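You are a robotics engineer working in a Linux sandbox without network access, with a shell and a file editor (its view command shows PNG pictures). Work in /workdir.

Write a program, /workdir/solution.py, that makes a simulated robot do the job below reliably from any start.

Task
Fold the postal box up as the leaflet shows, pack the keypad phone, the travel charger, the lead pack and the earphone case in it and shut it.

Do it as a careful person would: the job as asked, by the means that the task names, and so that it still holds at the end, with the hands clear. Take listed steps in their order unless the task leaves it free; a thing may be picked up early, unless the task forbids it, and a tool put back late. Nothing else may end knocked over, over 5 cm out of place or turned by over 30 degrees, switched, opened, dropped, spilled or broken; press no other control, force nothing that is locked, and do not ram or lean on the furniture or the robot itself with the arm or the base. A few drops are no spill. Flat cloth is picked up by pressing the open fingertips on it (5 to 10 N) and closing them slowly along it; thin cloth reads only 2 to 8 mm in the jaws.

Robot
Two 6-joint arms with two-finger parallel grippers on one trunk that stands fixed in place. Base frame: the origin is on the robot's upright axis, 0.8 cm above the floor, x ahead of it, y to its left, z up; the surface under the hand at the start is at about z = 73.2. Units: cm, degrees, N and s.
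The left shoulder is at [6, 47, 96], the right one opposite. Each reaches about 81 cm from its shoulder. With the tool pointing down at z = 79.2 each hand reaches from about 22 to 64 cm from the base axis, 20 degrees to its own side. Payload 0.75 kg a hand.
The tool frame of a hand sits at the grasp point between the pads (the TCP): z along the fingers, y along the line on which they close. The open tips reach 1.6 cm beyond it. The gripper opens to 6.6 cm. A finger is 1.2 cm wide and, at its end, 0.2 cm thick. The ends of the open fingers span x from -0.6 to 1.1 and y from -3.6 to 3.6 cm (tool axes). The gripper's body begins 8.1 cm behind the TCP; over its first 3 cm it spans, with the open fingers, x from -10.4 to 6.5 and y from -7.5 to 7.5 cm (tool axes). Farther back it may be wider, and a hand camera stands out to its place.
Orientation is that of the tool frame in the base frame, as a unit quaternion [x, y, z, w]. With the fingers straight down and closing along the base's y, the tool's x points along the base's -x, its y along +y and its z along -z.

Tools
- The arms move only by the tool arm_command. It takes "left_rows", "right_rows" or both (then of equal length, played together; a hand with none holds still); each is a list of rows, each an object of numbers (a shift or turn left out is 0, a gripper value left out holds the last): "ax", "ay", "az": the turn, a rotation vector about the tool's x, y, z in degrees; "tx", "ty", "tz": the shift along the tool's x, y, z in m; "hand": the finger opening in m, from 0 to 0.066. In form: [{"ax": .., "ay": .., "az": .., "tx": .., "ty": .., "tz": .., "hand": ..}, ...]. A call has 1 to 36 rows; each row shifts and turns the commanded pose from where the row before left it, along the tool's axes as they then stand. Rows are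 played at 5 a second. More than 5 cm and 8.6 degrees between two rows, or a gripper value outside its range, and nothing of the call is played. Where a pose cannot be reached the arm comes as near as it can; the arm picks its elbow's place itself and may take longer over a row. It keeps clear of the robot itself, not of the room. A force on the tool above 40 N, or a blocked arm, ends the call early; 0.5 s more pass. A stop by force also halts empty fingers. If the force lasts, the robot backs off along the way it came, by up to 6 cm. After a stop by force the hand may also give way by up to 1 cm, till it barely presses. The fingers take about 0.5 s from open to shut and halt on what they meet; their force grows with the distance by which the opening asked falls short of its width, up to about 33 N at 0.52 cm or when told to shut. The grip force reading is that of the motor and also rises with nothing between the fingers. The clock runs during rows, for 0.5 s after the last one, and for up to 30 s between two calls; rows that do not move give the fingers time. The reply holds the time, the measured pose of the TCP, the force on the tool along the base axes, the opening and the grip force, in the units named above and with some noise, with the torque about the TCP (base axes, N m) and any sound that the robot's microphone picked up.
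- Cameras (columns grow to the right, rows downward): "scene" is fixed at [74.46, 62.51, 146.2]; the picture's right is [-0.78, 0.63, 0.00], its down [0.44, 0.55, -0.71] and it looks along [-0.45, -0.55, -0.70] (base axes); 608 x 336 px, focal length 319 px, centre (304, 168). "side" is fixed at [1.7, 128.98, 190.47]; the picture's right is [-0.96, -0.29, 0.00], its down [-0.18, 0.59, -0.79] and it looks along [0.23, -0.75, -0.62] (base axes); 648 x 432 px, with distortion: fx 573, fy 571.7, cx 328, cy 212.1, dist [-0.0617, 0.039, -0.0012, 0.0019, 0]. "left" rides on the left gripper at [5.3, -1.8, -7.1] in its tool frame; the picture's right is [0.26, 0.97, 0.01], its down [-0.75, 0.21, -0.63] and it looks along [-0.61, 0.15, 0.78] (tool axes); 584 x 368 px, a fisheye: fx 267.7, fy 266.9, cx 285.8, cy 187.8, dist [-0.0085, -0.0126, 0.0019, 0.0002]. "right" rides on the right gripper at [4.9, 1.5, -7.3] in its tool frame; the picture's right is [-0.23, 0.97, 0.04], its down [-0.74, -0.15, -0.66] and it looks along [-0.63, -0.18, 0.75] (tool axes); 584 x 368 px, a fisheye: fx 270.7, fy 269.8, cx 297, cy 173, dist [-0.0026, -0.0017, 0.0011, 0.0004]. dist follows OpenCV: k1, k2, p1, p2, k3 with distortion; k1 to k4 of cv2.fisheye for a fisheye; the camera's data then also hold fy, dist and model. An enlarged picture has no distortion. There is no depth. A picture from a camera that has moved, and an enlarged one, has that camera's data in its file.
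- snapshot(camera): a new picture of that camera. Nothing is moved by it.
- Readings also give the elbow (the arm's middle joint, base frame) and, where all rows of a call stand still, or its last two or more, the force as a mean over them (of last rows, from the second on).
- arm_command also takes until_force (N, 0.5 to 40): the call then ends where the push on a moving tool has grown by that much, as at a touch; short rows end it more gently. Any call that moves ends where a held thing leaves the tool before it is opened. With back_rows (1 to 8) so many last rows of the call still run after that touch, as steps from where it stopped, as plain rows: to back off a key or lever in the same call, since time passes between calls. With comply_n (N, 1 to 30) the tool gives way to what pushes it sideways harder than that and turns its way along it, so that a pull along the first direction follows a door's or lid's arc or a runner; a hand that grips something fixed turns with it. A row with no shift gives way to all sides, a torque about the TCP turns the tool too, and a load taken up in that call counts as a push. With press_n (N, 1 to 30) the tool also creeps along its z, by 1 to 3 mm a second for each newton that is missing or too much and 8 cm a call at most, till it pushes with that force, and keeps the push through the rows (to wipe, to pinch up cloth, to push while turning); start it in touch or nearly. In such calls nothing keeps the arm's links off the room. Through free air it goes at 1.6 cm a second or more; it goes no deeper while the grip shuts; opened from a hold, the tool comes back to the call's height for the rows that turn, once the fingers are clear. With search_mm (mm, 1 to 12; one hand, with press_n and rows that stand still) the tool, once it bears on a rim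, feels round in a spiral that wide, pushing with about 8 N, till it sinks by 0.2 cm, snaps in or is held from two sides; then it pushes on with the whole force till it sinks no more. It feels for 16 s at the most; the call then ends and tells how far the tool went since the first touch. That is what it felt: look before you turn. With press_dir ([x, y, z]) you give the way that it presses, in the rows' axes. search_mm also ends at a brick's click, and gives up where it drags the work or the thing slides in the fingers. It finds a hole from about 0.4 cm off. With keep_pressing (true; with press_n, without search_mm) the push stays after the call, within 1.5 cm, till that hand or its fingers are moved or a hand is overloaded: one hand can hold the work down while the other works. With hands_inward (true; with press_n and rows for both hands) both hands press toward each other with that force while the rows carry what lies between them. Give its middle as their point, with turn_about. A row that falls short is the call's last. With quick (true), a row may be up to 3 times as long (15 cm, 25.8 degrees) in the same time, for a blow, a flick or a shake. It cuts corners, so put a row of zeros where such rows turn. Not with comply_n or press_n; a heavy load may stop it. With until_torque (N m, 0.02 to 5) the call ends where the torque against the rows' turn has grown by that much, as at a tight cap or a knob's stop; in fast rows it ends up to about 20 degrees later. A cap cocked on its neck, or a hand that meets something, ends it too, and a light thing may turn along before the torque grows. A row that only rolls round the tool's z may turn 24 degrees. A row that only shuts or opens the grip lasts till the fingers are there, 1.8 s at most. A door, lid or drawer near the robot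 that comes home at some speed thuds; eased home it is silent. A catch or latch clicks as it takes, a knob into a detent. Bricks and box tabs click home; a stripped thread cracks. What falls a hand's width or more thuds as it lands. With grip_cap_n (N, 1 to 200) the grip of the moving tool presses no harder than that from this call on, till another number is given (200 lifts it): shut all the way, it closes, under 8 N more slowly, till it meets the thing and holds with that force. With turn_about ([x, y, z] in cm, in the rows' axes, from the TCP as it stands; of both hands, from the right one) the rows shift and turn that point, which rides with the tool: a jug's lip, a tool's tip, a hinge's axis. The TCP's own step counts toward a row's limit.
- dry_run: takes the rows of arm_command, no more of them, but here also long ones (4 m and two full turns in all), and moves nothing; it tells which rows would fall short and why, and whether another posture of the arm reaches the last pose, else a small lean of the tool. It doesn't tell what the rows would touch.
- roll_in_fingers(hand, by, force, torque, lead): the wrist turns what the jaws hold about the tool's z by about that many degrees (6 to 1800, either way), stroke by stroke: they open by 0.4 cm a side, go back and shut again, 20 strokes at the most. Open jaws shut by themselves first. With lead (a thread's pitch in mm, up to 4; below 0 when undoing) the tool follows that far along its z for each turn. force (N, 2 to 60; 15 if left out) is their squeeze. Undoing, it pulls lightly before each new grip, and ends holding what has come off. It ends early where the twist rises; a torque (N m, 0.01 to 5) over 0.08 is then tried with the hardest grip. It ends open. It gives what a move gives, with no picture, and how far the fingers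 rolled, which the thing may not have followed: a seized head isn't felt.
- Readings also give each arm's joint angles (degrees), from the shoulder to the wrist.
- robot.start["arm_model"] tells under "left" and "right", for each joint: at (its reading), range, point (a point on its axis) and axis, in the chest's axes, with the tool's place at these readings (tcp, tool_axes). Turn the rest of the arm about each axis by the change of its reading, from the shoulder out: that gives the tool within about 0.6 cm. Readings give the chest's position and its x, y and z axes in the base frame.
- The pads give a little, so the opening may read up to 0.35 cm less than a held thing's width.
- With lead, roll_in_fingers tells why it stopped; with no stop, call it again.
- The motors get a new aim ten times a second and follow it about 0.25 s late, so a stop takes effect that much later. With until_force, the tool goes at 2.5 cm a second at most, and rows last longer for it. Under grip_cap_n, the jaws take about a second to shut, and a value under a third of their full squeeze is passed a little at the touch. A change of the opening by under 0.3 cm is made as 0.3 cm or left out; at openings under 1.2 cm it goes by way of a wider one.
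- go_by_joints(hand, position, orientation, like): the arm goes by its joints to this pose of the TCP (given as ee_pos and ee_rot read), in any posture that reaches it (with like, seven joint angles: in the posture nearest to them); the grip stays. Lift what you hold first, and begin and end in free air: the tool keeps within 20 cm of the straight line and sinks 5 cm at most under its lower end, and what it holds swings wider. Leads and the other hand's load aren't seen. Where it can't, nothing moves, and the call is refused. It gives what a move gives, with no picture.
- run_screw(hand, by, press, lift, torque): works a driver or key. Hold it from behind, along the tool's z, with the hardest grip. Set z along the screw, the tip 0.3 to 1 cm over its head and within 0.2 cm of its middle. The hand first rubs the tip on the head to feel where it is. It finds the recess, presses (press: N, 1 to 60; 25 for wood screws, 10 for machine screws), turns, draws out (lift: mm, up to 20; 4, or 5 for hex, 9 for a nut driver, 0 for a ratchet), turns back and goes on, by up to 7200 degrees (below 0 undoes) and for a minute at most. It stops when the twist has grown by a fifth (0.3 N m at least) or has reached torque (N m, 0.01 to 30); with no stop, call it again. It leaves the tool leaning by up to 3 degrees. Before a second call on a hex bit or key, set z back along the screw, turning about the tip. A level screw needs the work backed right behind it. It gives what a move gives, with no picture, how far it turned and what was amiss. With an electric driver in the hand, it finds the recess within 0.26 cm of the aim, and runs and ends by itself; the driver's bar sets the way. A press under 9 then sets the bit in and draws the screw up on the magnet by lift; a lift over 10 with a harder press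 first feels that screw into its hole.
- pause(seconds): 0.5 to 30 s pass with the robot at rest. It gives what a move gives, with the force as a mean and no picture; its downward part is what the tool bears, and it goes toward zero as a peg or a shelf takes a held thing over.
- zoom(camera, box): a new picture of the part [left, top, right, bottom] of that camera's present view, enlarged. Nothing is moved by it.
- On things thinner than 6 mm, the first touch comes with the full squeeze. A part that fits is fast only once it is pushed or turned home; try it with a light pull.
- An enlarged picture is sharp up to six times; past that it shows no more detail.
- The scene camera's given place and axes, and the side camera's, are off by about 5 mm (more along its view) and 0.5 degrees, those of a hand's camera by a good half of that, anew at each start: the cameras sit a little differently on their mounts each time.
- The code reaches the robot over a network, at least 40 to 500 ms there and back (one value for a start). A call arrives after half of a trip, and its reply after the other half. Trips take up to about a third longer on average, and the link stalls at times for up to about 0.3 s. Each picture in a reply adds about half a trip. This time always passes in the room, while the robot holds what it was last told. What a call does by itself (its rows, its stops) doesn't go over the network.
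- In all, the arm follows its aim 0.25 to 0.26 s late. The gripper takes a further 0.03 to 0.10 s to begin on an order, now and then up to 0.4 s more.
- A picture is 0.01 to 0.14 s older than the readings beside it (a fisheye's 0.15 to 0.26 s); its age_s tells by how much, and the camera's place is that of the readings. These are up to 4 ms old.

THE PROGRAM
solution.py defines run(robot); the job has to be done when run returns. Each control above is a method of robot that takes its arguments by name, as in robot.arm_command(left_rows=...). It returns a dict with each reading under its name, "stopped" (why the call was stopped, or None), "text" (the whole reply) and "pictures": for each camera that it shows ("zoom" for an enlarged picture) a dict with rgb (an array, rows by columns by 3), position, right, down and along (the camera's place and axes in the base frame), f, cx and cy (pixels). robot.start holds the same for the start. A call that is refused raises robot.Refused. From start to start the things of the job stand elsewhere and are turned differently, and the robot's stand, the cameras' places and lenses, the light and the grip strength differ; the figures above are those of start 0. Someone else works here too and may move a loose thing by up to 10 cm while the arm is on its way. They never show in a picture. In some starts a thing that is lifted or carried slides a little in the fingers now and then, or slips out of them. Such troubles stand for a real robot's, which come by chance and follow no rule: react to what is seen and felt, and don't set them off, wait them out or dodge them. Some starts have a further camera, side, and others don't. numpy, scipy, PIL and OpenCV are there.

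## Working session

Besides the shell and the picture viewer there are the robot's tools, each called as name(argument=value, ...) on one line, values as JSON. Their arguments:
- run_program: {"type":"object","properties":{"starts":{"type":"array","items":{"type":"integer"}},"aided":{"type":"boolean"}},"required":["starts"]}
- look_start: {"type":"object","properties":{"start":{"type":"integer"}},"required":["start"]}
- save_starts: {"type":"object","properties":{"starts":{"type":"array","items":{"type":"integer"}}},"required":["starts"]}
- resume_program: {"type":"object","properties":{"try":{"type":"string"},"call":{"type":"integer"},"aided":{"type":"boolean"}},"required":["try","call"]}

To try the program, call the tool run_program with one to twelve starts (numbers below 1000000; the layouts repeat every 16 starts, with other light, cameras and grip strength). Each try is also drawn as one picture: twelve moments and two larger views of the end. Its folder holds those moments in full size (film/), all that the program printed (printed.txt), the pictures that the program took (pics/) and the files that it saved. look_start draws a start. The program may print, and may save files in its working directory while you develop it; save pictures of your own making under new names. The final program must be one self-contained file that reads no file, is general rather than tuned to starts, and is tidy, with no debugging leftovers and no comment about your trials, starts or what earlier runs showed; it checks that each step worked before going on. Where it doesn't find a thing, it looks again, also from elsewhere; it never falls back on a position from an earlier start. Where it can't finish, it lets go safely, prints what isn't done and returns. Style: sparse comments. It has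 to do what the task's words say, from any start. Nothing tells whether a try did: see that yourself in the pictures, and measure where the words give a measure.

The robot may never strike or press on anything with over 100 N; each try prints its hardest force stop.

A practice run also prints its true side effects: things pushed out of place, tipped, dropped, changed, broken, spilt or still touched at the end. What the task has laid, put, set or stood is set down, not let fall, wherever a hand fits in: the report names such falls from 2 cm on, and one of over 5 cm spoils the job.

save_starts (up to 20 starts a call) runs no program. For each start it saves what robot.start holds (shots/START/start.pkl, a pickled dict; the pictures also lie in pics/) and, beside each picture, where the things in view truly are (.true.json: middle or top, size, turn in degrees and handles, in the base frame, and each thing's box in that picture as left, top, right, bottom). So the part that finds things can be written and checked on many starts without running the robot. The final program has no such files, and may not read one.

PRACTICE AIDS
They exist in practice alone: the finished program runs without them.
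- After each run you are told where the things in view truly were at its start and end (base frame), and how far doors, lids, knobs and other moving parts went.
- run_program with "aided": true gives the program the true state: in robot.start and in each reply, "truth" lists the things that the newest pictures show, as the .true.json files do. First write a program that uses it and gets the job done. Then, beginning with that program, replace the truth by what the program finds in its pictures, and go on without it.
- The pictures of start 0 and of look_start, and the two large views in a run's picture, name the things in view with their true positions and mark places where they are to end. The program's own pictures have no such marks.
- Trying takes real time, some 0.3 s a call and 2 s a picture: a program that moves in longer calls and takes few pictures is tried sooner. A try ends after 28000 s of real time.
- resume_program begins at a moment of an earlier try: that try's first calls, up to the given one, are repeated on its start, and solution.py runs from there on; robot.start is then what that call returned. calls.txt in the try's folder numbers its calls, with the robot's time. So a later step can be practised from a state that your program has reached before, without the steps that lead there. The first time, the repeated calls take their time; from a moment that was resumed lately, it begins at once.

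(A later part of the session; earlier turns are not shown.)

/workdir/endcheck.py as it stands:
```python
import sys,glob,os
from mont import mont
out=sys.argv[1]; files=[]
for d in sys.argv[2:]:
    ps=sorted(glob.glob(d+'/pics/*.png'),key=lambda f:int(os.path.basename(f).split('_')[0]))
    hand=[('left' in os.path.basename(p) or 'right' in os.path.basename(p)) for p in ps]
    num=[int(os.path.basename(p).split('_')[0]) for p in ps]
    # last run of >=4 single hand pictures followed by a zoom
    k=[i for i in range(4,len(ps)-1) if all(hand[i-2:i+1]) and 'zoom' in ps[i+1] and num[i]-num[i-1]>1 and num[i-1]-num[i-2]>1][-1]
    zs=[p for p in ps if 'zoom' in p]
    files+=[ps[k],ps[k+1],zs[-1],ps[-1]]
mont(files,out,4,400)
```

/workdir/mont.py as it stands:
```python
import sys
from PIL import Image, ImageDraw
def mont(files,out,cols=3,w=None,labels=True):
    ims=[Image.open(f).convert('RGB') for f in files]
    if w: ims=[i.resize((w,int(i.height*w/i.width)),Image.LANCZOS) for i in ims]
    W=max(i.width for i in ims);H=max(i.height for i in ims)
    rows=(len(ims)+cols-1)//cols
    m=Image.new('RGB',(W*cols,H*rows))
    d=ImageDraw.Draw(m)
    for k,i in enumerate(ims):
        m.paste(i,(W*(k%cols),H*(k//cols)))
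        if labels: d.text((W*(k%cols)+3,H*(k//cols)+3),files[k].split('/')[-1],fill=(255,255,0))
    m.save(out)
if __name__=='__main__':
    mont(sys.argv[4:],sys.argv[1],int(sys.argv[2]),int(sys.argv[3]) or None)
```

run_program(starts=[9605,14408,16009,17610,19211,20812,22413,24014])

```text
start 9605: the program ran to its end; ended at 1831 s after 1190 calls; force stops 0; side effects: none; picture: runs/108_start9605/film.png
truly, at the start (base frame, cm): postal box middle [49.4, -2.6, 74.7], turned 180.0 degrees; keypad phone middle [35.5, 27.1, 75.3], turned 24.0 degrees; postal box inside top [49.4, -2.7, 74.8], turned 180.0 degrees; travel charger middle [37.9, -43.6, 75.6], turned -73.0 degrees; lead pack middle [49.2, 28.9, 75.6], turned 150.0 degrees; earphone case middle [64.8, -39.0, 75.6], turned -144.0 degrees; postal box right lid wing middle [36.7, -24.5, 74.7], turned to 0.0 degrees (shut 90.0, open 0.0); postal box right back ear middle [35.8, -13.5, 74.7], turned to 0.0 degrees (shut 90.0, open 0.0); postal box right front ear middle [35.9, 8.8, 74.7], turned to -0.0 degrees (shut 90.0, open 0.0); postal box right side middle [35.8, -2.4, 74.7], turned to 0.0 degrees (shut 90.0, open 0.0); postal box lid middle [49.3, -24.3, 74.7], turned to 0.0 degrees (shut 90.0, open 0.0); postal box back wall middle [49.4, -13.7, 74.7], turned to -0.0 degrees (shut 90.0, open 0.0); postal box front wall middle [49.5, 8.6, 74.7], turned to -0.0 degrees (shut 90.0, open 0.0); postal box wall top middle [49.6, 11.4, 74.7], turned to -0.0 degrees (shut 90.0, open 0.0); postal box inner wall middle [49.6, 14.1, 74.7], turned to -0.0 degrees (shut 90.0, open 0.0); postal box lid flap middle [49.2, -34.4, 74.7], turned to 0.0 degrees (shut 90.0, open 0.0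)
truly, at the end (base frame, cm): postal box middle [45.7, -4.6, 74.7], turned 166.0 degrees; keypad phone middle [48.2, -9.4, 75.6], turned -103.0 degrees; postal box inside top [45.7, -4.7, 74.8], turned 166.0 degrees; travel charger middle [40.3, 0.0, 75.9], turned 76.0 degrees; postal box right back ear middle [35.5, -10.6, 77.1], turned to 89.6 degrees (shut 90.0, open 0.0); postal box back wall middle [43.6, -13.1, 77.1], turned to 87.6 degrees (shut 90.0, open 0.0); postal box left back ear middle [51.8, -14.7, 77.1], turned to 89.5 degrees (shut 90.0, open 0.0); postal box right front ear middle [39.8, 5.5, 77.2], turned to 89.6 degrees (shut 90.0, open 0.0); postal box lid middle [45.6, -5.3, 79.2], turned to 94.7 degrees (shut 90.0, open 0.0); postal box right lid wing middle [35.4, -2.4, 77.3], turned to 94.5 degrees (shut 90.0, open 0.0); postal box right side middle [34.9, -1.9, 77.1], turned to 89.6 degrees (shut 90.0, open 0.0); postal box wall top middle [47.8, 3.5, 79.6], turned to 80.5 degrees (shut 90.0, open 0.0); postal box front wall middle [47.8, 3.9, 77.1], turned to 89.5 degrees (shut 90.0, open 0.0); postal box inner wall middle [47.7, 3.2, 77.3], turned to 98.6 degrees (shut 90.0, open 0.0); postal box lid flap middle [47.6, 2.7, 76.9], turned to 85.1 degrees (shut 90.0, open 0.0); postal box left lid wing middle [56.0, -7.6, 77.3], turned to 91.3 degrees (shut 90.0, open 0.0)
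truly, parts that move: postal box right lid wing turns from 90 (shut) to 0 (open) degrees: 0 at the start, 0 to 169.7 on the way, 94.5 at the end; postal box right back ear turns from 90 (shut) to 0 (open) degrees: 0 at the start, -78.9 to 169.2 on the way, 89.6 at the end; postal box right front ear turns from 90 (shut) to 0 (open) degrees: -0 at the start, -78.9 to 172 on the way, 89.6 at the end; postal box right side turns from 90 (shut) to 0 (open) degrees: 0 at the start, 0 to 161.2 on the way, 89.6 at the end; postal box lid turns from 90 (shut) to 0 (open) degrees: 0 at the start, -0.4 to 94.7 on the way, 94.7 at the end; postal box back wall turns from 90 (shut) to 0 (open) degrees: -0 at the start, -0.1 to 91.3 on the way, 87.6 at the end; postal box front wall turns from 90 (shut) to 0 (open) degrees: -0 at the start, -0 to 91.2 on the way, 89.5 at the end; postal box wall top turns from 90 (shut) to 0 (open) degrees: -0 at the start, -0 to 98.7 on the way, 80.5 at the end

start 14408: the program ran to its end; ended at 2027 s after 1206 calls; force stops 1, the hardest at 40 N; side effects: none; picture: runs/108_start14408/film.png
truly, at the start (base frame, cm): postal box middle [45.3, -1.3, 74.0], turned 169.0 degrees; keypad phone middle [45.3, 33.3, 74.7], turned -114.0 degrees; postal box inside top [45.3, -1.5, 74.1], turned 169.0 degrees; travel charger middle [44.3, -48.1, 75.0], turned 9.0 degrees; lead pack middle [31.8, -44.2, 74.9], turned -13.0 degrees; earphone case middle [62.4, 26.5, 74.9], turned 24.0 degrees; postal box lid middle [41.2, -22.6, 74.0], turned to 0.0 degrees (shut 90.0, open 0.0); postal box right front ear middle [34.1, 12.3, 74.0], turned to -0.0 degrees (shut 90.0, open 0.0); postal box right lid wing middle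 [28.8, -20.5, 74.0], turned to 0.0 degrees (shut 90.0, open 0.0); postal box lid flap middle [39.3, -32.6, 74.0], turned to 0.0 degrees (shut 90.0, open 0.0); postal box back wall middle [43.2, -12.2, 74.0], turned to -0.0 degrees (shut 90.0, open 0.0); postal box right side middle [31.9, 1.3, 74.0], turned to 0.0 degrees (shut 90.0, open 0.0); postal box right back ear middle [29.9, -9.6, 74.0], turned to 0.0 degrees (shut 90.0, open 0.0); postal box left lid wing middle [53.5, -25.3, 74.0], turned to 0.0 degrees (shut 90.0, open 0.0); postal box front wall middle [47.4, 9.6, 74.0], turned to -0.0 degrees (shut 90.0, open 0.0); postal box wall top middle [48.0, 12.4, 74.0], turned to -0.0 degrees (shut 90.0, open 0.0)
truly, at the end (base frame, cm): postal box middle [46.9, -9.7, 74.0], turned 159.0 degrees; keypad phone middle [48.6, -15.0, 75.0], turned -111.0 degrees; travel charger middle [43.2, -4.9, 75.3], turned -110.0 degrees; lead pack middle [51.8, -8.6, 75.2], turned 70.0 degrees; earphone case middle [39.8, -11.1, 75.2], turned -21.0 degrees; postal box back wall middle [43.8, -17.9, 76.4], turned to 87.5 degrees (shut 90.0, open 0.0); postal box right back ear middle [36.1, -14.5, 76.4], turned to 89.5 degrees (shut 90.0, open 0.0); postal box left back ear middle [51.8, -20.4, 76.4], turned to 89.5 degrees (shut 90.0, open 0.0); postal box lid middle [46.7, -10.3, 78.8], turned to 93.1 degrees (shut 90.0, open 0.0); postal box right lid wing middle [36.8, -6.3, 76.9], turned to 91.7 degrees (shut 90.0, open 0.0); postal box right side middle [36.5, -5.7, 76.4], turned to 89.6 degrees (shut 90.0, open 0.0); postal box left lid wing middle [56.7, -13.8, 76.9], turned to 94.8 degrees (shut 90.0, open 0.0); postal box left side middle [57.3, -13.6, 76.4],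 turned to 91.0 degrees (shut 90.0, open 0.0); postal box right front ear middle [42.2, 1.0, 76.4], turned to 89.6 degrees (shut 90.0, open 0.0); postal box wall top middle [49.9, -1.9, 78.9], turned to 80.9 degrees (shut 90.0, open 0.0); postal box lid flap middle [49.6, -2.6, 76.7], turned to 86.6 degrees (shut 90.0, open 0.0)
truly, parts that move: postal box lid turns from 90 (shut) to 0 (open) degrees: 0 at the start, -0.4 to 93.1 on the way, 93.1 at the end; postal box right front ear turns from 90 (shut) to 0 (open) degrees: -0 at the start, -78.9 to 167 on the way, 89.6 at the end; postal box right lid wing turns from 90 (shut) to 0 (open) degrees: 0 at the start, 0 to 169.3 on the way, 91.7 at the end; postal box lid flap turns from 90 (shut) to 0 (open) degrees: 0 at the start, 0 to 125.9 on the way, 86.6 at the end; postal box back wall turns from 90 (shut) to 0 (open) degrees: -0 at the start, -0.4 to 90.9 on the way, 87.5 at the end; postal box right side turns from 90 (shut) to 0 (open) degrees: 0 at the start, 0 to 161.5 on the way, 89.6 at the end; postal box right back ear turns from 90 (shut) to 0 (open) degrees: 0 at the start, -78.9 to 172 on the way, 89.5 at the end; postal box left lid wing turns from 90 (shut) to 0 (open) degrees: 0 at the start, 0 to 170.6 on the way, 94.8 at the end
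trying again: stopped in row 6 (left hand): the force on the tool passed its limit at 40 N (the readings are from after the stop); the commanded pose is now the measured one
trying again: the flap is caught
trying again: the wings do not go in

start 16009: the program ran to its end; ended at 1685 s after 994 calls; force stops 0; side effects: none; picture: runs/108_start16009/film.png
truly, at the start (base frame, cm): postal box middle [32.4, 2.6, 74.9], turned -164.0 degrees; keypad phone middle [37.2, -42.5, 75.6], turned -108.0 degrees; postal box inside top [32.5, 2.4, 75.1], turned -164.0 degrees; travel charger middle [55.5, -36.1, 75.8], turned 128.0 degrees; lead pack middle [26.9, 40.3, 75.9], turned -109.0 degrees; earphone case middle [42.4, 24.5, 75.8], turned 56.0 degrees; postal box left front ear middle [42.4, 17.1, 74.9], turned to -0.0 degrees (shut 90.0, open 0.0); postal box left side middle [45.5, 6.3, 74.9], turned to 0.0 degrees (shut 90.0, open 0.0); postal box front wall middle [29.3, 13.2, 74.9], turned to -0.0 degrees (shut 90.0, open 0.0); postal box wall top middle [28.6, 15.9, 74.9], turned to -0.0 degrees (shut 90.0, open 0.0); postal box inner wall middle [27.8, 18.6, 74.9], turned to -0.0 degrees (shut 90.0, open 0.0); postal box back wall middle [35.5, -8.1, 74.9], turned to -0.0 degrees (shut 90.0, open 0.0); postal box lid middle [38.5, -18.3, 74.9], turned to 0.0 degrees (shut 90.0, open 0.0); postal box right back ear middle [22.4, -11.9, 74.9], turned to 0.0 degrees (shut 90.0, open 0.0); postal box right lid wing middle [26.5, -22.1, 74.9], turned to 0.0 degrees (shut 90.0, open 0.0); postal box left back ear middle [48.6, -4.3, 74.9], turned to 0.0 degrees (shut 90.0, open 0.0)
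truly, at the end (base frame, cm): postal box middle [33.1, 7.7, 74.9], turned -174.0 degrees; keypad phone middle [36.9, 3.7, 75.9], turned 97.0 degrees; postal box inside top [33.1, 7.5, 75.1], turned -174.0 degrees; lead pack middle [36.6, 10.8, 76.2], turned 97.0 degrees; earphone case middle [27.6, 3.2, 76.1], turned -174.0 degrees; postal box wall top middle [32.1, 16.0, 79.9], turned to 80.9 degrees (shut 90.0, open 0.0); postal box front wall middle [32.1, 16.3, 77.4], turned to 89.5 degrees (shut 90.0, open 0.0); postal box inner wall middle [32.2, 15.6, 77.5], turned to 98.1 degrees (shut 90.0, open 0.0); postal box lid flap middle [32.2, 15.2, 77.5], turned to 86.0 degrees (shut 90.0, open 0.0); postal box right front ear middle [24.0, 15.1, 77.4], turned to 89.6 degrees (shut 90.0, open 0.0); postal box lid middle [33.1, 7.0, 79.7], turned to 93.7 degrees (shut 90.0, open 0.0); postal box left side middle [44.2, 9.0, 77.4], turned to 89.6 degrees (shut 90.0, open 0.0); postal box left lid wing middle [43.7, 8.5, 77.8], turned to 90.5 degrees (shut 90.0, open 0.0); postal box right side middle [22.0, 6.5, 77.4], turned to 90.2 degrees (shut 90.0, open 0.0); postal box right lid wing middle [22.5, 6.1, 77.8], turned to 90.0 degrees (shut 90.0, open 0.0); postal box right back ear middle [25.7, -1.5, 77.4], turned to 89.4 degrees (shut 90.0, open 0.0)
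truly, parts that move: postal box left front ear turns from 90 (shut) to 0 (open) degrees: -0 at the start, -78.9 to 164.9 on the way, 89.6 at the end; postal box left side turns from 90 (shut) to 0 (open) degrees: 0 at the start, 0 to 161.2 on the way, 89.6 at the end; postal box front wall turns from 90 (shut) to 0 (open) degrees: -0 at the start, -0 to 90.9 on the way, 89.5 at the end; postal box wall top turns from 90 (shut) to 0 (open) degrees: -0 at the start, -0 to 98.5 on the way, 80.9 at the end; postal box inner wall turns from 90 (shut) to 0 (open) degrees: -0 at the start, -0 to 103.7 on the way, 98.1 at the end; postal box back wall turns from 90 (shut) to 0 (open) degrees: -0 at the start, -1.2 to 90.5 on the way, 87.5 at the end; postal box lid turns from 90 (shut) to 0 (open) degrees: 0 at the start, -0.3 to 93.7 on the way, 93.7 at the end; postal box right back ear turns from 90 (shut) to 0 (open) degrees: 0 at the start, -78.9 to 171.1 on the way, 89.4 at the end

start 17610: the program ran to its end; ended at 1536 s after 1072 calls; force stops 0; side effects: none; picture: runs/108_start17610/film.png
truly, at the start (base frame, cm): postal box middle [41.3, 9.3, 73.8], turned -175.0 degrees; keypad phone middle [30.0, 34.4, 74.4], turned 60.0 degrees; postal box inside top [41.3, 9.1, 73.9], turned -175.0 degrees; travel charger middle [53.8, -35.7, 74.7], turned 140.0 degrees; lead pack middle [40.4, -37.0, 74.7], turned 15.0 degrees; earphone case middle [43.9, 41.1, 74.7], turned -177.0 degrees; postal box right lid wing middle [30.5, -13.7, 73.8], turned to 0.0 degrees (shut 90.0, open 0.0); postal box right back ear middle [28.6, -2.9, 73.8], turned to 0.0 degrees (shut 90.0, open 0.0); postal box lid middle [43.0, -12.4, 73.8], turned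 to 0.0 degrees (shut 90.0, open 0.0); postal box back wall middle [42.2, -1.8, 73.8], turned to -0.0 degrees (shut 90.0, open 0.0); postal box lid flap middle [43.9, -22.5, 73.8], turned to 0.0 degrees (shut 90.0, open 0.0); postal box right side middle [27.7, 8.2, 73.8], turned to 0.0 degrees (shut 90.0, open 0.0); postal box left lid wing middle [55.6, -11.7, 73.8], turned to 0.0 degrees (shut 90.0, open 0.0); postal box wall top middle [40.1, 23.1, 73.8], turned to -0.0 degrees (shut 90.0, open 0.0); postal box front wall middle [40.4, 20.4, 73.8], turned to -0.0 degrees (shut 90.0, open 0.0); postal box inner wall middle [39.9, 25.9, 73.8], turned to -0.0 degrees (shut 90.0, open 0.0)
truly, at the end (base frame, cm): postal box middle [41.4, -3.0, 73.8], turned 152.0 degrees; keypad phone middle [43.0, -8.5, 74.7], turned -117.0 degrees; postal box inside top [41.3, -3.1, 73.9], turned 152.0 degrees; travel charger middle [39.0, 2.3, 75.0], turned -119.0 degrees; lead pack middle [46.2, -2.4, 75.0], turned -118.0 degrees; earphone case middle [34.5, -3.6, 75.0], turned -28.0 degrees; postal box left back ear middle [44.8, -14.3, 76.2], turned to 89.5 degrees (shut 90.0, open 0.0); postal box back wall middle [37.2, -10.7, 76.2], turned to 87.9 degrees (shut 90.0, open 0.0); postal box right front ear middle [38.0, 8.3, 76.3], turned to 89.6 degrees (shut 90.0, open 0.0); postal box right back ear middle [30.0, -6.4, 76.2], turned to 89.9 degrees (shut 90.0, open 0.0); postal box lid middle [41.0, -3.6, 78.3], turned to 94.4 degrees (shut 90.0, open 0.0); postal box wall top middle [45.3, 4.4, 78.7], turned to 80.3 degrees (shut 90.0, open 0.0); postal box left lid wing middle [50.6, -8.4, 76.4], turned to 88.5 degrees (shut 90.0, open 0.0); postal box right side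 middle [31.5, 2.3, 76.2], turned to 89.6 degrees (shut 90.0, open 0.0); postal box left side middle [51.2, -8.2, 76.2], turned to 90.3 degrees (shut 90.0, open 0.0); postal box front wall middle [45.4, 4.7, 76.2], turned to 89.5 degrees (shut 90.0, open 0.0)
truly, parts that move: postal box right lid wing turns from 90 (shut) to 0 (open) degrees: 0 at the start, 0 to 168.3 on the way, 87.9 at the end; postal box right back ear turns from 90 (shut) to 0 (open) degrees: 0 at the start, -77.8 to 172 on the way, 89.9 at the end; postal box lid turns from 90 (shut) to 0 (open) degrees: 0 at the start, -0.4 to 94.4 on the way, 94.4 at the end; postal box back wall turns from 90 (shut) to 0 (open) degrees: -0 at the start, -0.1 to 90.5 on the way, 87.9 at the end; postal box lid flap turns from 90 (shut) to 0 (open) degrees: 0 at the start, 0 to 126.5 on the way, 85.4 at the end; postal box right side turns from 90 (shut) to 0 (open) degrees: 0 at the start, 0 to 160.8 on the way, 89.6 at the end; postal box left lid wing turns from 90 (shut) to 0 (open) degrees: 0 at the start, 0 to 169.4 on the way, 88.5 at the end; postal box wall top turns from 90 (shut) to 0 (open) degrees: -0 at the start, -0 to 98.3 on the way, 80.3 at the end

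start 19211: the program ran to its end; ended at 1567 s after 896 calls; force stops 0; side effects: none; picture: runs/108_start19211/film.png
truly, at the start (base frame, cm): postal box middle [37.9, -7.6, 74.4], turned 158.0 degrees; keypad phone middle [38.1, 38.3, 75.1], turned 170.0 degrees; postal box inside top [37.8, -7.7, 74.6], turned 158.0 degrees; travel charger middle [52.7, -32.0, 75.4], turned -142.0 degrees; lead pack middle [38.7, -49.0, 75.2], turned -4.0 degrees; earphone case middle [62.9, 24.4, 75.4], turned -156.0 degrees; postal box inner wall middle [44.2, 7.8, 74.4], turned to -0.0 degrees (shut 90.0, open 0.0); postal box wall top middle [43.2, 5.3, 74.4], turned to -0.0 degrees (shut 90.0, open 0.0); postal box front wall middle [42.1, 2.7, 74.4], turned to -0.0 degrees (shut 90.0, open 0.0); postal box right front ear middle [29.6, 8.0, 74.4], turned to -0.0 degrees (shut 90.0, open 0.0); postal box back wall middle [33.6, -17.9, 74.4], turned to -0.0 degrees (shut 90.0, open 0.0); postal box right side middle [25.3, -2.4, 74.4], turned to 0.0 degrees (shut 90.0, open 0.0); postal box left front ear middle [54.7, -2.3, 74.4], turned to -0.0 degrees (shut 90.0, open 0.0); postal box right back ear middle [21.1, -12.7, 74.4], turned to 0.0 degrees (shut 90.0, open 0.0); postal box lid middle [29.6, -27.7, 74.4], turned to 0.0 degrees (shut 90.0, open 0.0); postal box right lid wing middle [17.8, -23.2, 74.4], turned to 0.0 degrees (shut 90.0, open 0.0)
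truly, at the end (base frame, cm): postal box middle [45.8, -8.6, 74.4], turned 152.0 degrees; keypad phone middle [47.2, -14.5, 75.4], turned 62.0 degrees; travel charger middle [42.9, -3.6, 75.7], turned -119.0 degrees; lead pack middle [50.7, -8.4, 75.5], turned -119.0 degrees; earphone case middle [39.1, -9.2, 75.7], turned -28.0 degrees; postal box back wall middle [41.6, -16.3, 76.9], turned to 87.6 degrees (shut 90.0, open 0.0); postal box left back ear middle [49.2, -20.0, 76.9], turned to 89.4 degrees (shut 90.0, open 0.0); postal box right back ear middle [34.4, -12.0, 76.9], turned to 89.5 degrees (shut 90.0, open 0.0); postal box lid middle [45.4, -9.2, 79.0], turned to 94.7 degrees (shut 90.0, open 0.0); postal box left lid wing middle [54.9, -14.1, 77.1], turned to 91.6 degrees (shut 90.0, open 0.0); postal box right lid wing middle [36.1, -3.9, 77.1], turned to 87.9 degrees (shut 90.0, open 0.0); postal box left side middle [55.6, -13.9, 76.9], turned to 89.8 degrees (shut 90.0, open 0.0); postal box right side middle [35.9, -3.3, 76.9], turned to 89.6 degrees (shut 90.0, open 0.0); postal box wall top middle [49.7, -1.3, 79.4], turned to 80.6 degrees (shut 90.0, open 0.0); postal box lid flap middle [49.3, -2.0, 76.7], turned to 85.1 degrees (shut 90.0, open 0.0); postal box inner wall middle [49.5, -1.6, 77.1], turned to 98.5 degrees (shut 90.0, open 0.0)
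truly, parts that move: postal box inner wall turns from 90 (shut) to 0 (open) degrees: -0 at the start, -1.3 to 109.2 on the way, 98.5 at the end; postal box wall top turns from 90 (shut) to 0 (open) degrees: -0 at the start, -0.8 to 98.6 on the way, 80.6 at the end; postal box front wall turns from 90 (shut) to 0 (open) degrees: -0 at the start, -0 to 90.8 on the way, 89.5 at the end; postal box right front ear turns from 90 (shut) to 0 (open) degrees: -0 at the start, -78.9 to 169 on the way, 89.6 at the end; postal box back wall turns from 90 (shut) to 0 (open) degrees: -0 at the start, -0.3 to 90.5 on the way, 87.6 at the end; postal box right side turns from 90 (shut) to 0 (open) degrees: 0 at the start, 0 to 161.3 on the way, 89.6 at the end; postal box left front ear turns from 90 (shut) to 0 (open) degrees: -0 at the start, -78.9 to 164.2 on the way, 89.6 at the end; postal box right back ear turns from 90 (shut) to 0 (open) degrees: 0 at the start, -78.9 to 172 on the way, 89.5 at the end

start 20812: the program ran to its end; ended at 1529 s after 1038 calls; force stops 0; side effects: none; picture: runs/108_start20812/film.png
truly, at the start (base frame, cm): postal box middle [42.2, -2.1, 73.6], turned -176.0 degrees; keypad phone middle [43.6, 25.2, 74.2], turned 86.0 degrees; postal box inside top [42.2, -2.2, 73.7], turned -176.0 degrees; travel charger middle [47.7, -45.6, 74.5], turned 55.0 degrees; lead pack middle [63.3, 21.8, 74.5], turned -115.0 degrees; earphone case middle [59.1, -34.2, 74.4], turned -70.0 degrees; postal box right front ear middle [27.9, 8.3, 73.6], turned to -0.0 degrees (shut 90.0, open 0.0); postal box wall top middle [41.3, 11.8, 73.6], turned to -0.0 degrees (shut 90.0, open 0.0); postal box front wall middle [41.5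, 9.1, 73.6], turned to -0.0 degrees (shut 90.0, open 0.0); postal box inner wall middle [41.2, 14.6, 73.6], turned to -0.0 degrees (shut 90.0, open 0.0); postal box back wall middle [42.9, -13.2, 73.6], turned to -0.0 degrees (shut 90.0, open 0.0); postal box lid middle [43.5, -23.7, 73.6], turned to 0.0 degrees (shut 90.0, open 0.0); postal box right lid wing middle [31.0, -24.8, 73.6], turned to 0.0 degrees (shut 90.0, open 0.0); postal box right back ear middle [29.3, -13.9, 73.6], turned to 0.0 degrees (shut 90.0, open 0.0); postal box right side middle [28.6, -2.9, 73.6], turned to 0.0 degrees (shut 90.0, open 0.0); postal box lid flap middle [44.2, -33.9, 73.6], turned to 0.0 degrees (shut 90.0, open 0.0)
truly, at the end (base frame, cm): postal box middle [46.6, -3.1, 73.6], turned 174.0 degrees; keypad phone middle [49.4, -7.5, 74.5], turned -96.0 degrees; postal box inside top [46.6, -3.2, 73.7], turned 174.0 degrees; travel charger middle [41.7, 0.7, 74.8], turned 84.0 degrees; lead pack middle [51.1, -0.4, 74.8], turned -95.0 degrees; earphone case middle [40.4, -6.0, 74.7], turned -6.0 degrees; postal box right back ear middle [37.3, -10.3, 76.0], turned to 91.2 degrees (shut 90.0, open 0.0); postal box back wall middle [45.6, -11.7, 76.0], turned to 88.8 degrees (shut 90.0, open 0.0); postal box right front ear middle [39.3, 6.1, 76.0], turned to 89.6 degrees (shut 90.0, open 0.0); postal box left back ear middle [54.0, -12.3, 76.0], turned to 89.5 degrees (shut 90.0, open 0.0); postal box wall top middle [47.5, 5.2, 78.5], turned to 79.9 degrees (shut 90.0, open 0.0); postal box right lid wing middle [35.9, -2.2, 76.2], turned to 87.9 degrees (shut 90.0, open 0.0); postal box right side middle [35.5, -1.8, 76.0], turned to 89.6 degrees (shut 90.0, open 0.0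); postal box lid middle [46.5, -3.7, 78.1], turned to 93.5 degrees (shut 90.0, open 0.0); postal box front wall middle [47.6, 5.6, 76.0], turned to 89.5 degrees (shut 90.0, open 0.0); postal box inner wall middle [47.5, 4.9, 76.2], turned to 99.1 degrees (shut 90.0, open 0.0)
truly, parts that move: postal box right front ear turns from 90 (shut) to 0 (open) degrees: -0 at the start, -78.8 to 172 on the way, 89.6 at the end; postal box wall top turns from 90 (shut) to 0 (open) degrees: -0 at the start, -0.3 to 98.1 on the way, 79.9 at the end; postal box front wall turns from 90 (shut) to 0 (open) degrees: -0 at the start, -0 to 91.2 on the way, 89.5 at the end; postal box inner wall turns from 90 (shut) to 0 (open) degrees: -0 at the start, -0.3 to 111.1 on the way, 99.1 at the end; postal box back wall turns from 90 (shut) to 0 (open) degrees: -0 at the start, -0.2 to 90.6 on the way, 88.8 at the end; postal box lid turns from 90 (shut) to 0 (open) degrees: 0 at the start, -0.4 to 93.5 on the way, 93.5 at the end; postal box right lid wing turns from 90 (shut) to 0 (open) degrees: 0 at the start, 0 to 168.5 on the way, 87.9 at the end; postal box right back ear turns from 90 (shut) to 0 (open) degrees: 0 at the start, -78.8 to 172 on the way, 91.2 at the end

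start 22413: the program ran to its end; ended at 1661 s after 1067 calls; force stops 0; side effects: none; picture: runs/108_start22413/film.png
truly, at the start (base frame, cm): postal box middle [38.6, -0.5, 73.7], turned 170.0 degrees; keypad phone middle [32.9, 32.8, 74.4], turned -156.0 degrees; postal box inside top [38.6, -0.7, 73.9], turned 170.0 degrees; travel charger middle [53.8, -32.4, 74.6], turned -40.0 degrees; lead pack middle [43.9, 28.9, 74.5], turned -20.0 degrees; earphone case middle [35.8, -41.4, 74.7], turned 174.0 degrees; postal box lid middle [35.0, -21.9, 73.7], turned to 0.0 degrees (shut 90.0, open 0.0); postal box back wall middle [36.8, -11.5, 73.7], turned to -0.0 degrees (shut 90.0, open 0.0); postal box left lid wing middle [47.4, -24.3, 73.7], turned to 0.0 degrees (shut 90.0, open 0.0); postal box lid flap middle [33.3, -31.9, 73.7], turned to 0.0 degrees (shut 90.0, open 0.0); postal box right lid wing middle [22.5, -20.1, 73.7], turned to 0.0 degrees (shut 90.0, open 0.0); postal box left back ear middle [50.2, -13.7, 73.7], turned to 0.0 degrees (shut 90.0, open 0.0); postal box right back ear middle [23.4, -9.1, 73.7], turned to 0.0 degrees (shut 90.0, open 0.0); postal box right front ear middle [27.1, 12.9, 73.7], turned to -0.0 degrees (shut 90.0, open 0.0); postal box front wall middle [40.5, 10.5, 73.7], turned to -0.0 degrees (shut 90.0, open 0.0); postal box wall top middle [41.0, 13.2, 73.7], turned to -0.0 degrees (shut 90.0, open 0.0)
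truly, at the end (base frame, cm): postal box middle [41.9, -2.5, 73.7], turned 158.0 degrees; keypad phone middle [43.4, -7.9, 74.7], turned 68.0 degrees; travel charger middle [38.3, 2.5, 74.9], turned -111.0 degrees; lead pack middle [46.8, -1.5, 74.8], turned -113.0 degrees; earphone case middle [34.8, -4.1, 75.0], turned 159.0 degrees; postal box back wall middle [38.7, -10.6, 76.2], turned to 88.4 degrees (shut 90.0, open 0.0); postal box left back ear middle [46.6, -13.3, 76.2], turned to 89.5 degrees (shut 90.0, open 0.0); postal box right back ear middle [31.0, -7.0, 76.2], turned to 90.8 degrees (shut 90.0, open 0.0); postal box wall top middle [45.0, 5.3, 78.7], turned to 79.8 degrees (shut 90.0, open 0.0); postal box lid middle [41.7, -3.1, 78.3], turned to 93.9 degrees (shut 90.0, open 0.0); postal box front wall middle [45.1, 5.6, 76.2], turned to 89.5 degrees (shut 90.0, open 0.0); postal box inner wall middle [44.9, 4.9, 76.4], turned to 99.3 degrees (shut 90.0, open 0.0); postal box lid flap middle [44.7, 4.5, 76.0], turned to 86.0 degrees (shut 90.0, open 0.0); postal box right side middle [31.5, 1.7, 76.2], turned to 89.6 degrees (shut 90.0, open 0.0); postal box right lid wing middle [31.9, 1.1, 76.4], turned to 92.4 degrees (shut 90.0, open 0.0); postal box left lid wing middle [51.7, -6.8, 76.4], turned to 91.3 degrees (shut 90.0, open 0.0)
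truly, parts that move: postal box lid turns from 90 (shut) to 0 (open) degrees: 0 at the start, -0.6 to 93.9 on the way, 93.9 at the end; postal box back wall turns from 90 (shut) to 0 (open) degrees: -0 at the start, -0.3 to 91.4 on the way, 88.4 at the end; postal box left lid wing turns from 90 (shut) to 0 (open) degrees: 0 at the start, 0 to 169.7 on the way, 91.3 at the end; postal box lid flap turns from 90 (shut) to 0 (open) degrees: 0 at the start, 0 to 127.6 on the way, 86 at the end; postal box right lid wing turns from 90 (shut) to 0 (open) degrees: 0 at the start, 0 to 172 on the way, 92.4 at the end; postal box left back ear turns from 90 (shut) to 0 (open) degrees: 0 at the start, -78.9 to 166.4 on the way, 89.5 at the end; postal box right back ear turns from 90 (shut) to 0 (open) degrees: 0 at the start, -78.9 to 172 on the way, 90.8 at the end; postal box right front ear turns from 90 (shut) to 0 (open) degrees: -0 at the start, -78.9 to 166.4 on the way, 89.6 at the end

start 24014: the program ran to its end; ended at 1660 s after 1030 calls; force stops 0; side effects: none; picture: runs/108_start24014/film.png
truly, at the start (base frame, cm): postal box middle [47.6, 4.5, 73.5], turned 165.0 degrees; keypad phone middle [43.5, 33.8, 74.2], turned 158.0 degrees; postal box inside top [47.6, 4.3, 73.6], turned 165.0 degrees; travel charger middle [32.0, -36.0, 74.5], turned -7.0 degrees; lead pack middle [55.1, 33.1, 74.3], turned 44.0 degrees; earphone case middle [56.2, -37.5, 74.5], turned 32.0 degrees; postal box right lid wing middle [29.7, -13.5, 73.5], turned to 0.0 degrees (shut 90.0, open 0.0); postal box right side middle [34.5, 8.1, 73.5], turned to 0.0 degrees (shut 90.0, open 0.0); postal box right front ear middle [37.5, 18.9, 73.5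], turned to -0.0 degrees (shut 90.0, open 0.0); postal box right back ear middle [31.6, -2.6, 73.5], turned to 0.0 degrees (shut 90.0, open 0.0); postal box lid middle [41.9, -16.5, 73.5], turned to 0.0 degrees (shut 90.0, open 0.0); postal box back wall middle [44.7, -6.2, 73.5], turned to -0.0 degrees (shut 90.0, open 0.0); postal box lid flap middle [39.2, -26.3, 73.5], turned to 0.0 degrees (shut 90.0, open 0.0); postal box front wall middle [50.5, 15.2, 73.5], turned to -0.0 degrees (shut 90.0, open 0.0); postal box wall top middle [51.3, 17.9, 73.5], turned to -0.0 degrees (shut 90.0, open 0.0); postal box inner wall middle [52.0, 20.6, 73.5], turned to -0.0 degrees (shut 90.0, open 0.0)
truly, at the end (base frame, cm): postal box middle [42.4, 2.8, 73.5], turned 13.0 degrees; keypad phone middle [38.3, 6.2, 74.5], turned -78.0 degrees; postal box inside top [42.4, 2.9, 73.6], turned 13.0 degrees; travel charger middle [48.2, 0.7, 74.8], turned 103.0 degrees; lead pack middle [38.8, -1.1, 74.6], turned -77.0 degrees; earphone case middle [47.5, 7.8, 74.8], turned 11.0 degrees; postal box back wall middle [40.5, 11.3, 76.0], turned to 87.6 degrees (shut 90.0, open 0.0); postal box left back ear middle [32.4, 9.1, 76.0], turned to 89.4 degrees (shut 90.0, open 0.0); postal box right back ear middle [48.7, 12.7, 75.9], turned to 89.5 degrees (shut 90.0, open 0.0); postal box wall top middle [44.2, -5.4, 78.5], turned to 80.9 degrees (shut 90.0, open 0.0); postal box front wall middle [44.3, -5.7, 76.0], turned to 89.5 degrees (shut 90.0, open 0.0); postal box lid middle [42.3, 3.5, 78.1], turned to 94.7 degrees (shut 90.0, open 0.0); postal box inner wall middle [44.2, -5.0, 76.1], turned to 98.2 degrees (shut 90.0, open 0.0); postal box lid flap middle [44.1, -4.6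, 75.7], turned to 85.0 degrees (shut 90.0, open 0.0); postal box left lid wing middle [31.9, 0.9, 76.2], turned to 89.5 degrees (shut 90.0, open 0.0); postal box left side middle [31.5, 0.3, 76.0], turned to 89.6 degrees (shut 90.0, open 0.0)
truly, parts that move: postal box right lid wing turns from 90 (shut) to 0 (open) degrees: 0 at the start, 0 to 172 on the way, 91.8 at the end; postal box right side turns from 90 (shut) to 0 (open) degrees: 0 at the start, 0 to 161.2 on the way, 90.4 at the end; postal box right front ear turns from 90 (shut) to 0 (open) degrees: -0 at the start, -78.9 to 164.3 on the way, 89.6 at the end; postal box right back ear turns from 90 (shut) to 0 (open) degrees: 0 at the start, -78.9 to 171.7 on the way, 89.5 at the end; postal box lid turns from 90 (shut) to 0 (open) degrees: 0 at the start, -0.4 to 94.8 on the way, 94.7 at the end; postal box back wall turns from 90 (shut) to 0 (open) degrees: -0 at the start, -0.4 to 91.2 on the way, 87.6 at the end; postal box lid flap turns from 90 (shut) to 0 (open) degrees: 0 at the start, 0 to 123.5 on the way, 85 at the end; postal box front wall turns from 90 (shut) to 0 (open) degrees: -0 at the start, -0 to 90.7 on the way, 89.5 at the end
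```

```bash
cd /workdir && python3 endcheck.py /tmp/e1.png runs/108_start9605 runs/108_start14408 runs/108_start16009 runs/108_start17610 && python3 endcheck.py /tmp/e2.png runs/108_start19211 runs/108_start20812 runs/108_start22413 runs/108_start24014; cd runs/108_start14408/pics; python3 /workdir/mont.py /tmp/e3.png 5 400 $(ls *zoom.png | sort -n | tail -20)
```

```text
(no output)
```

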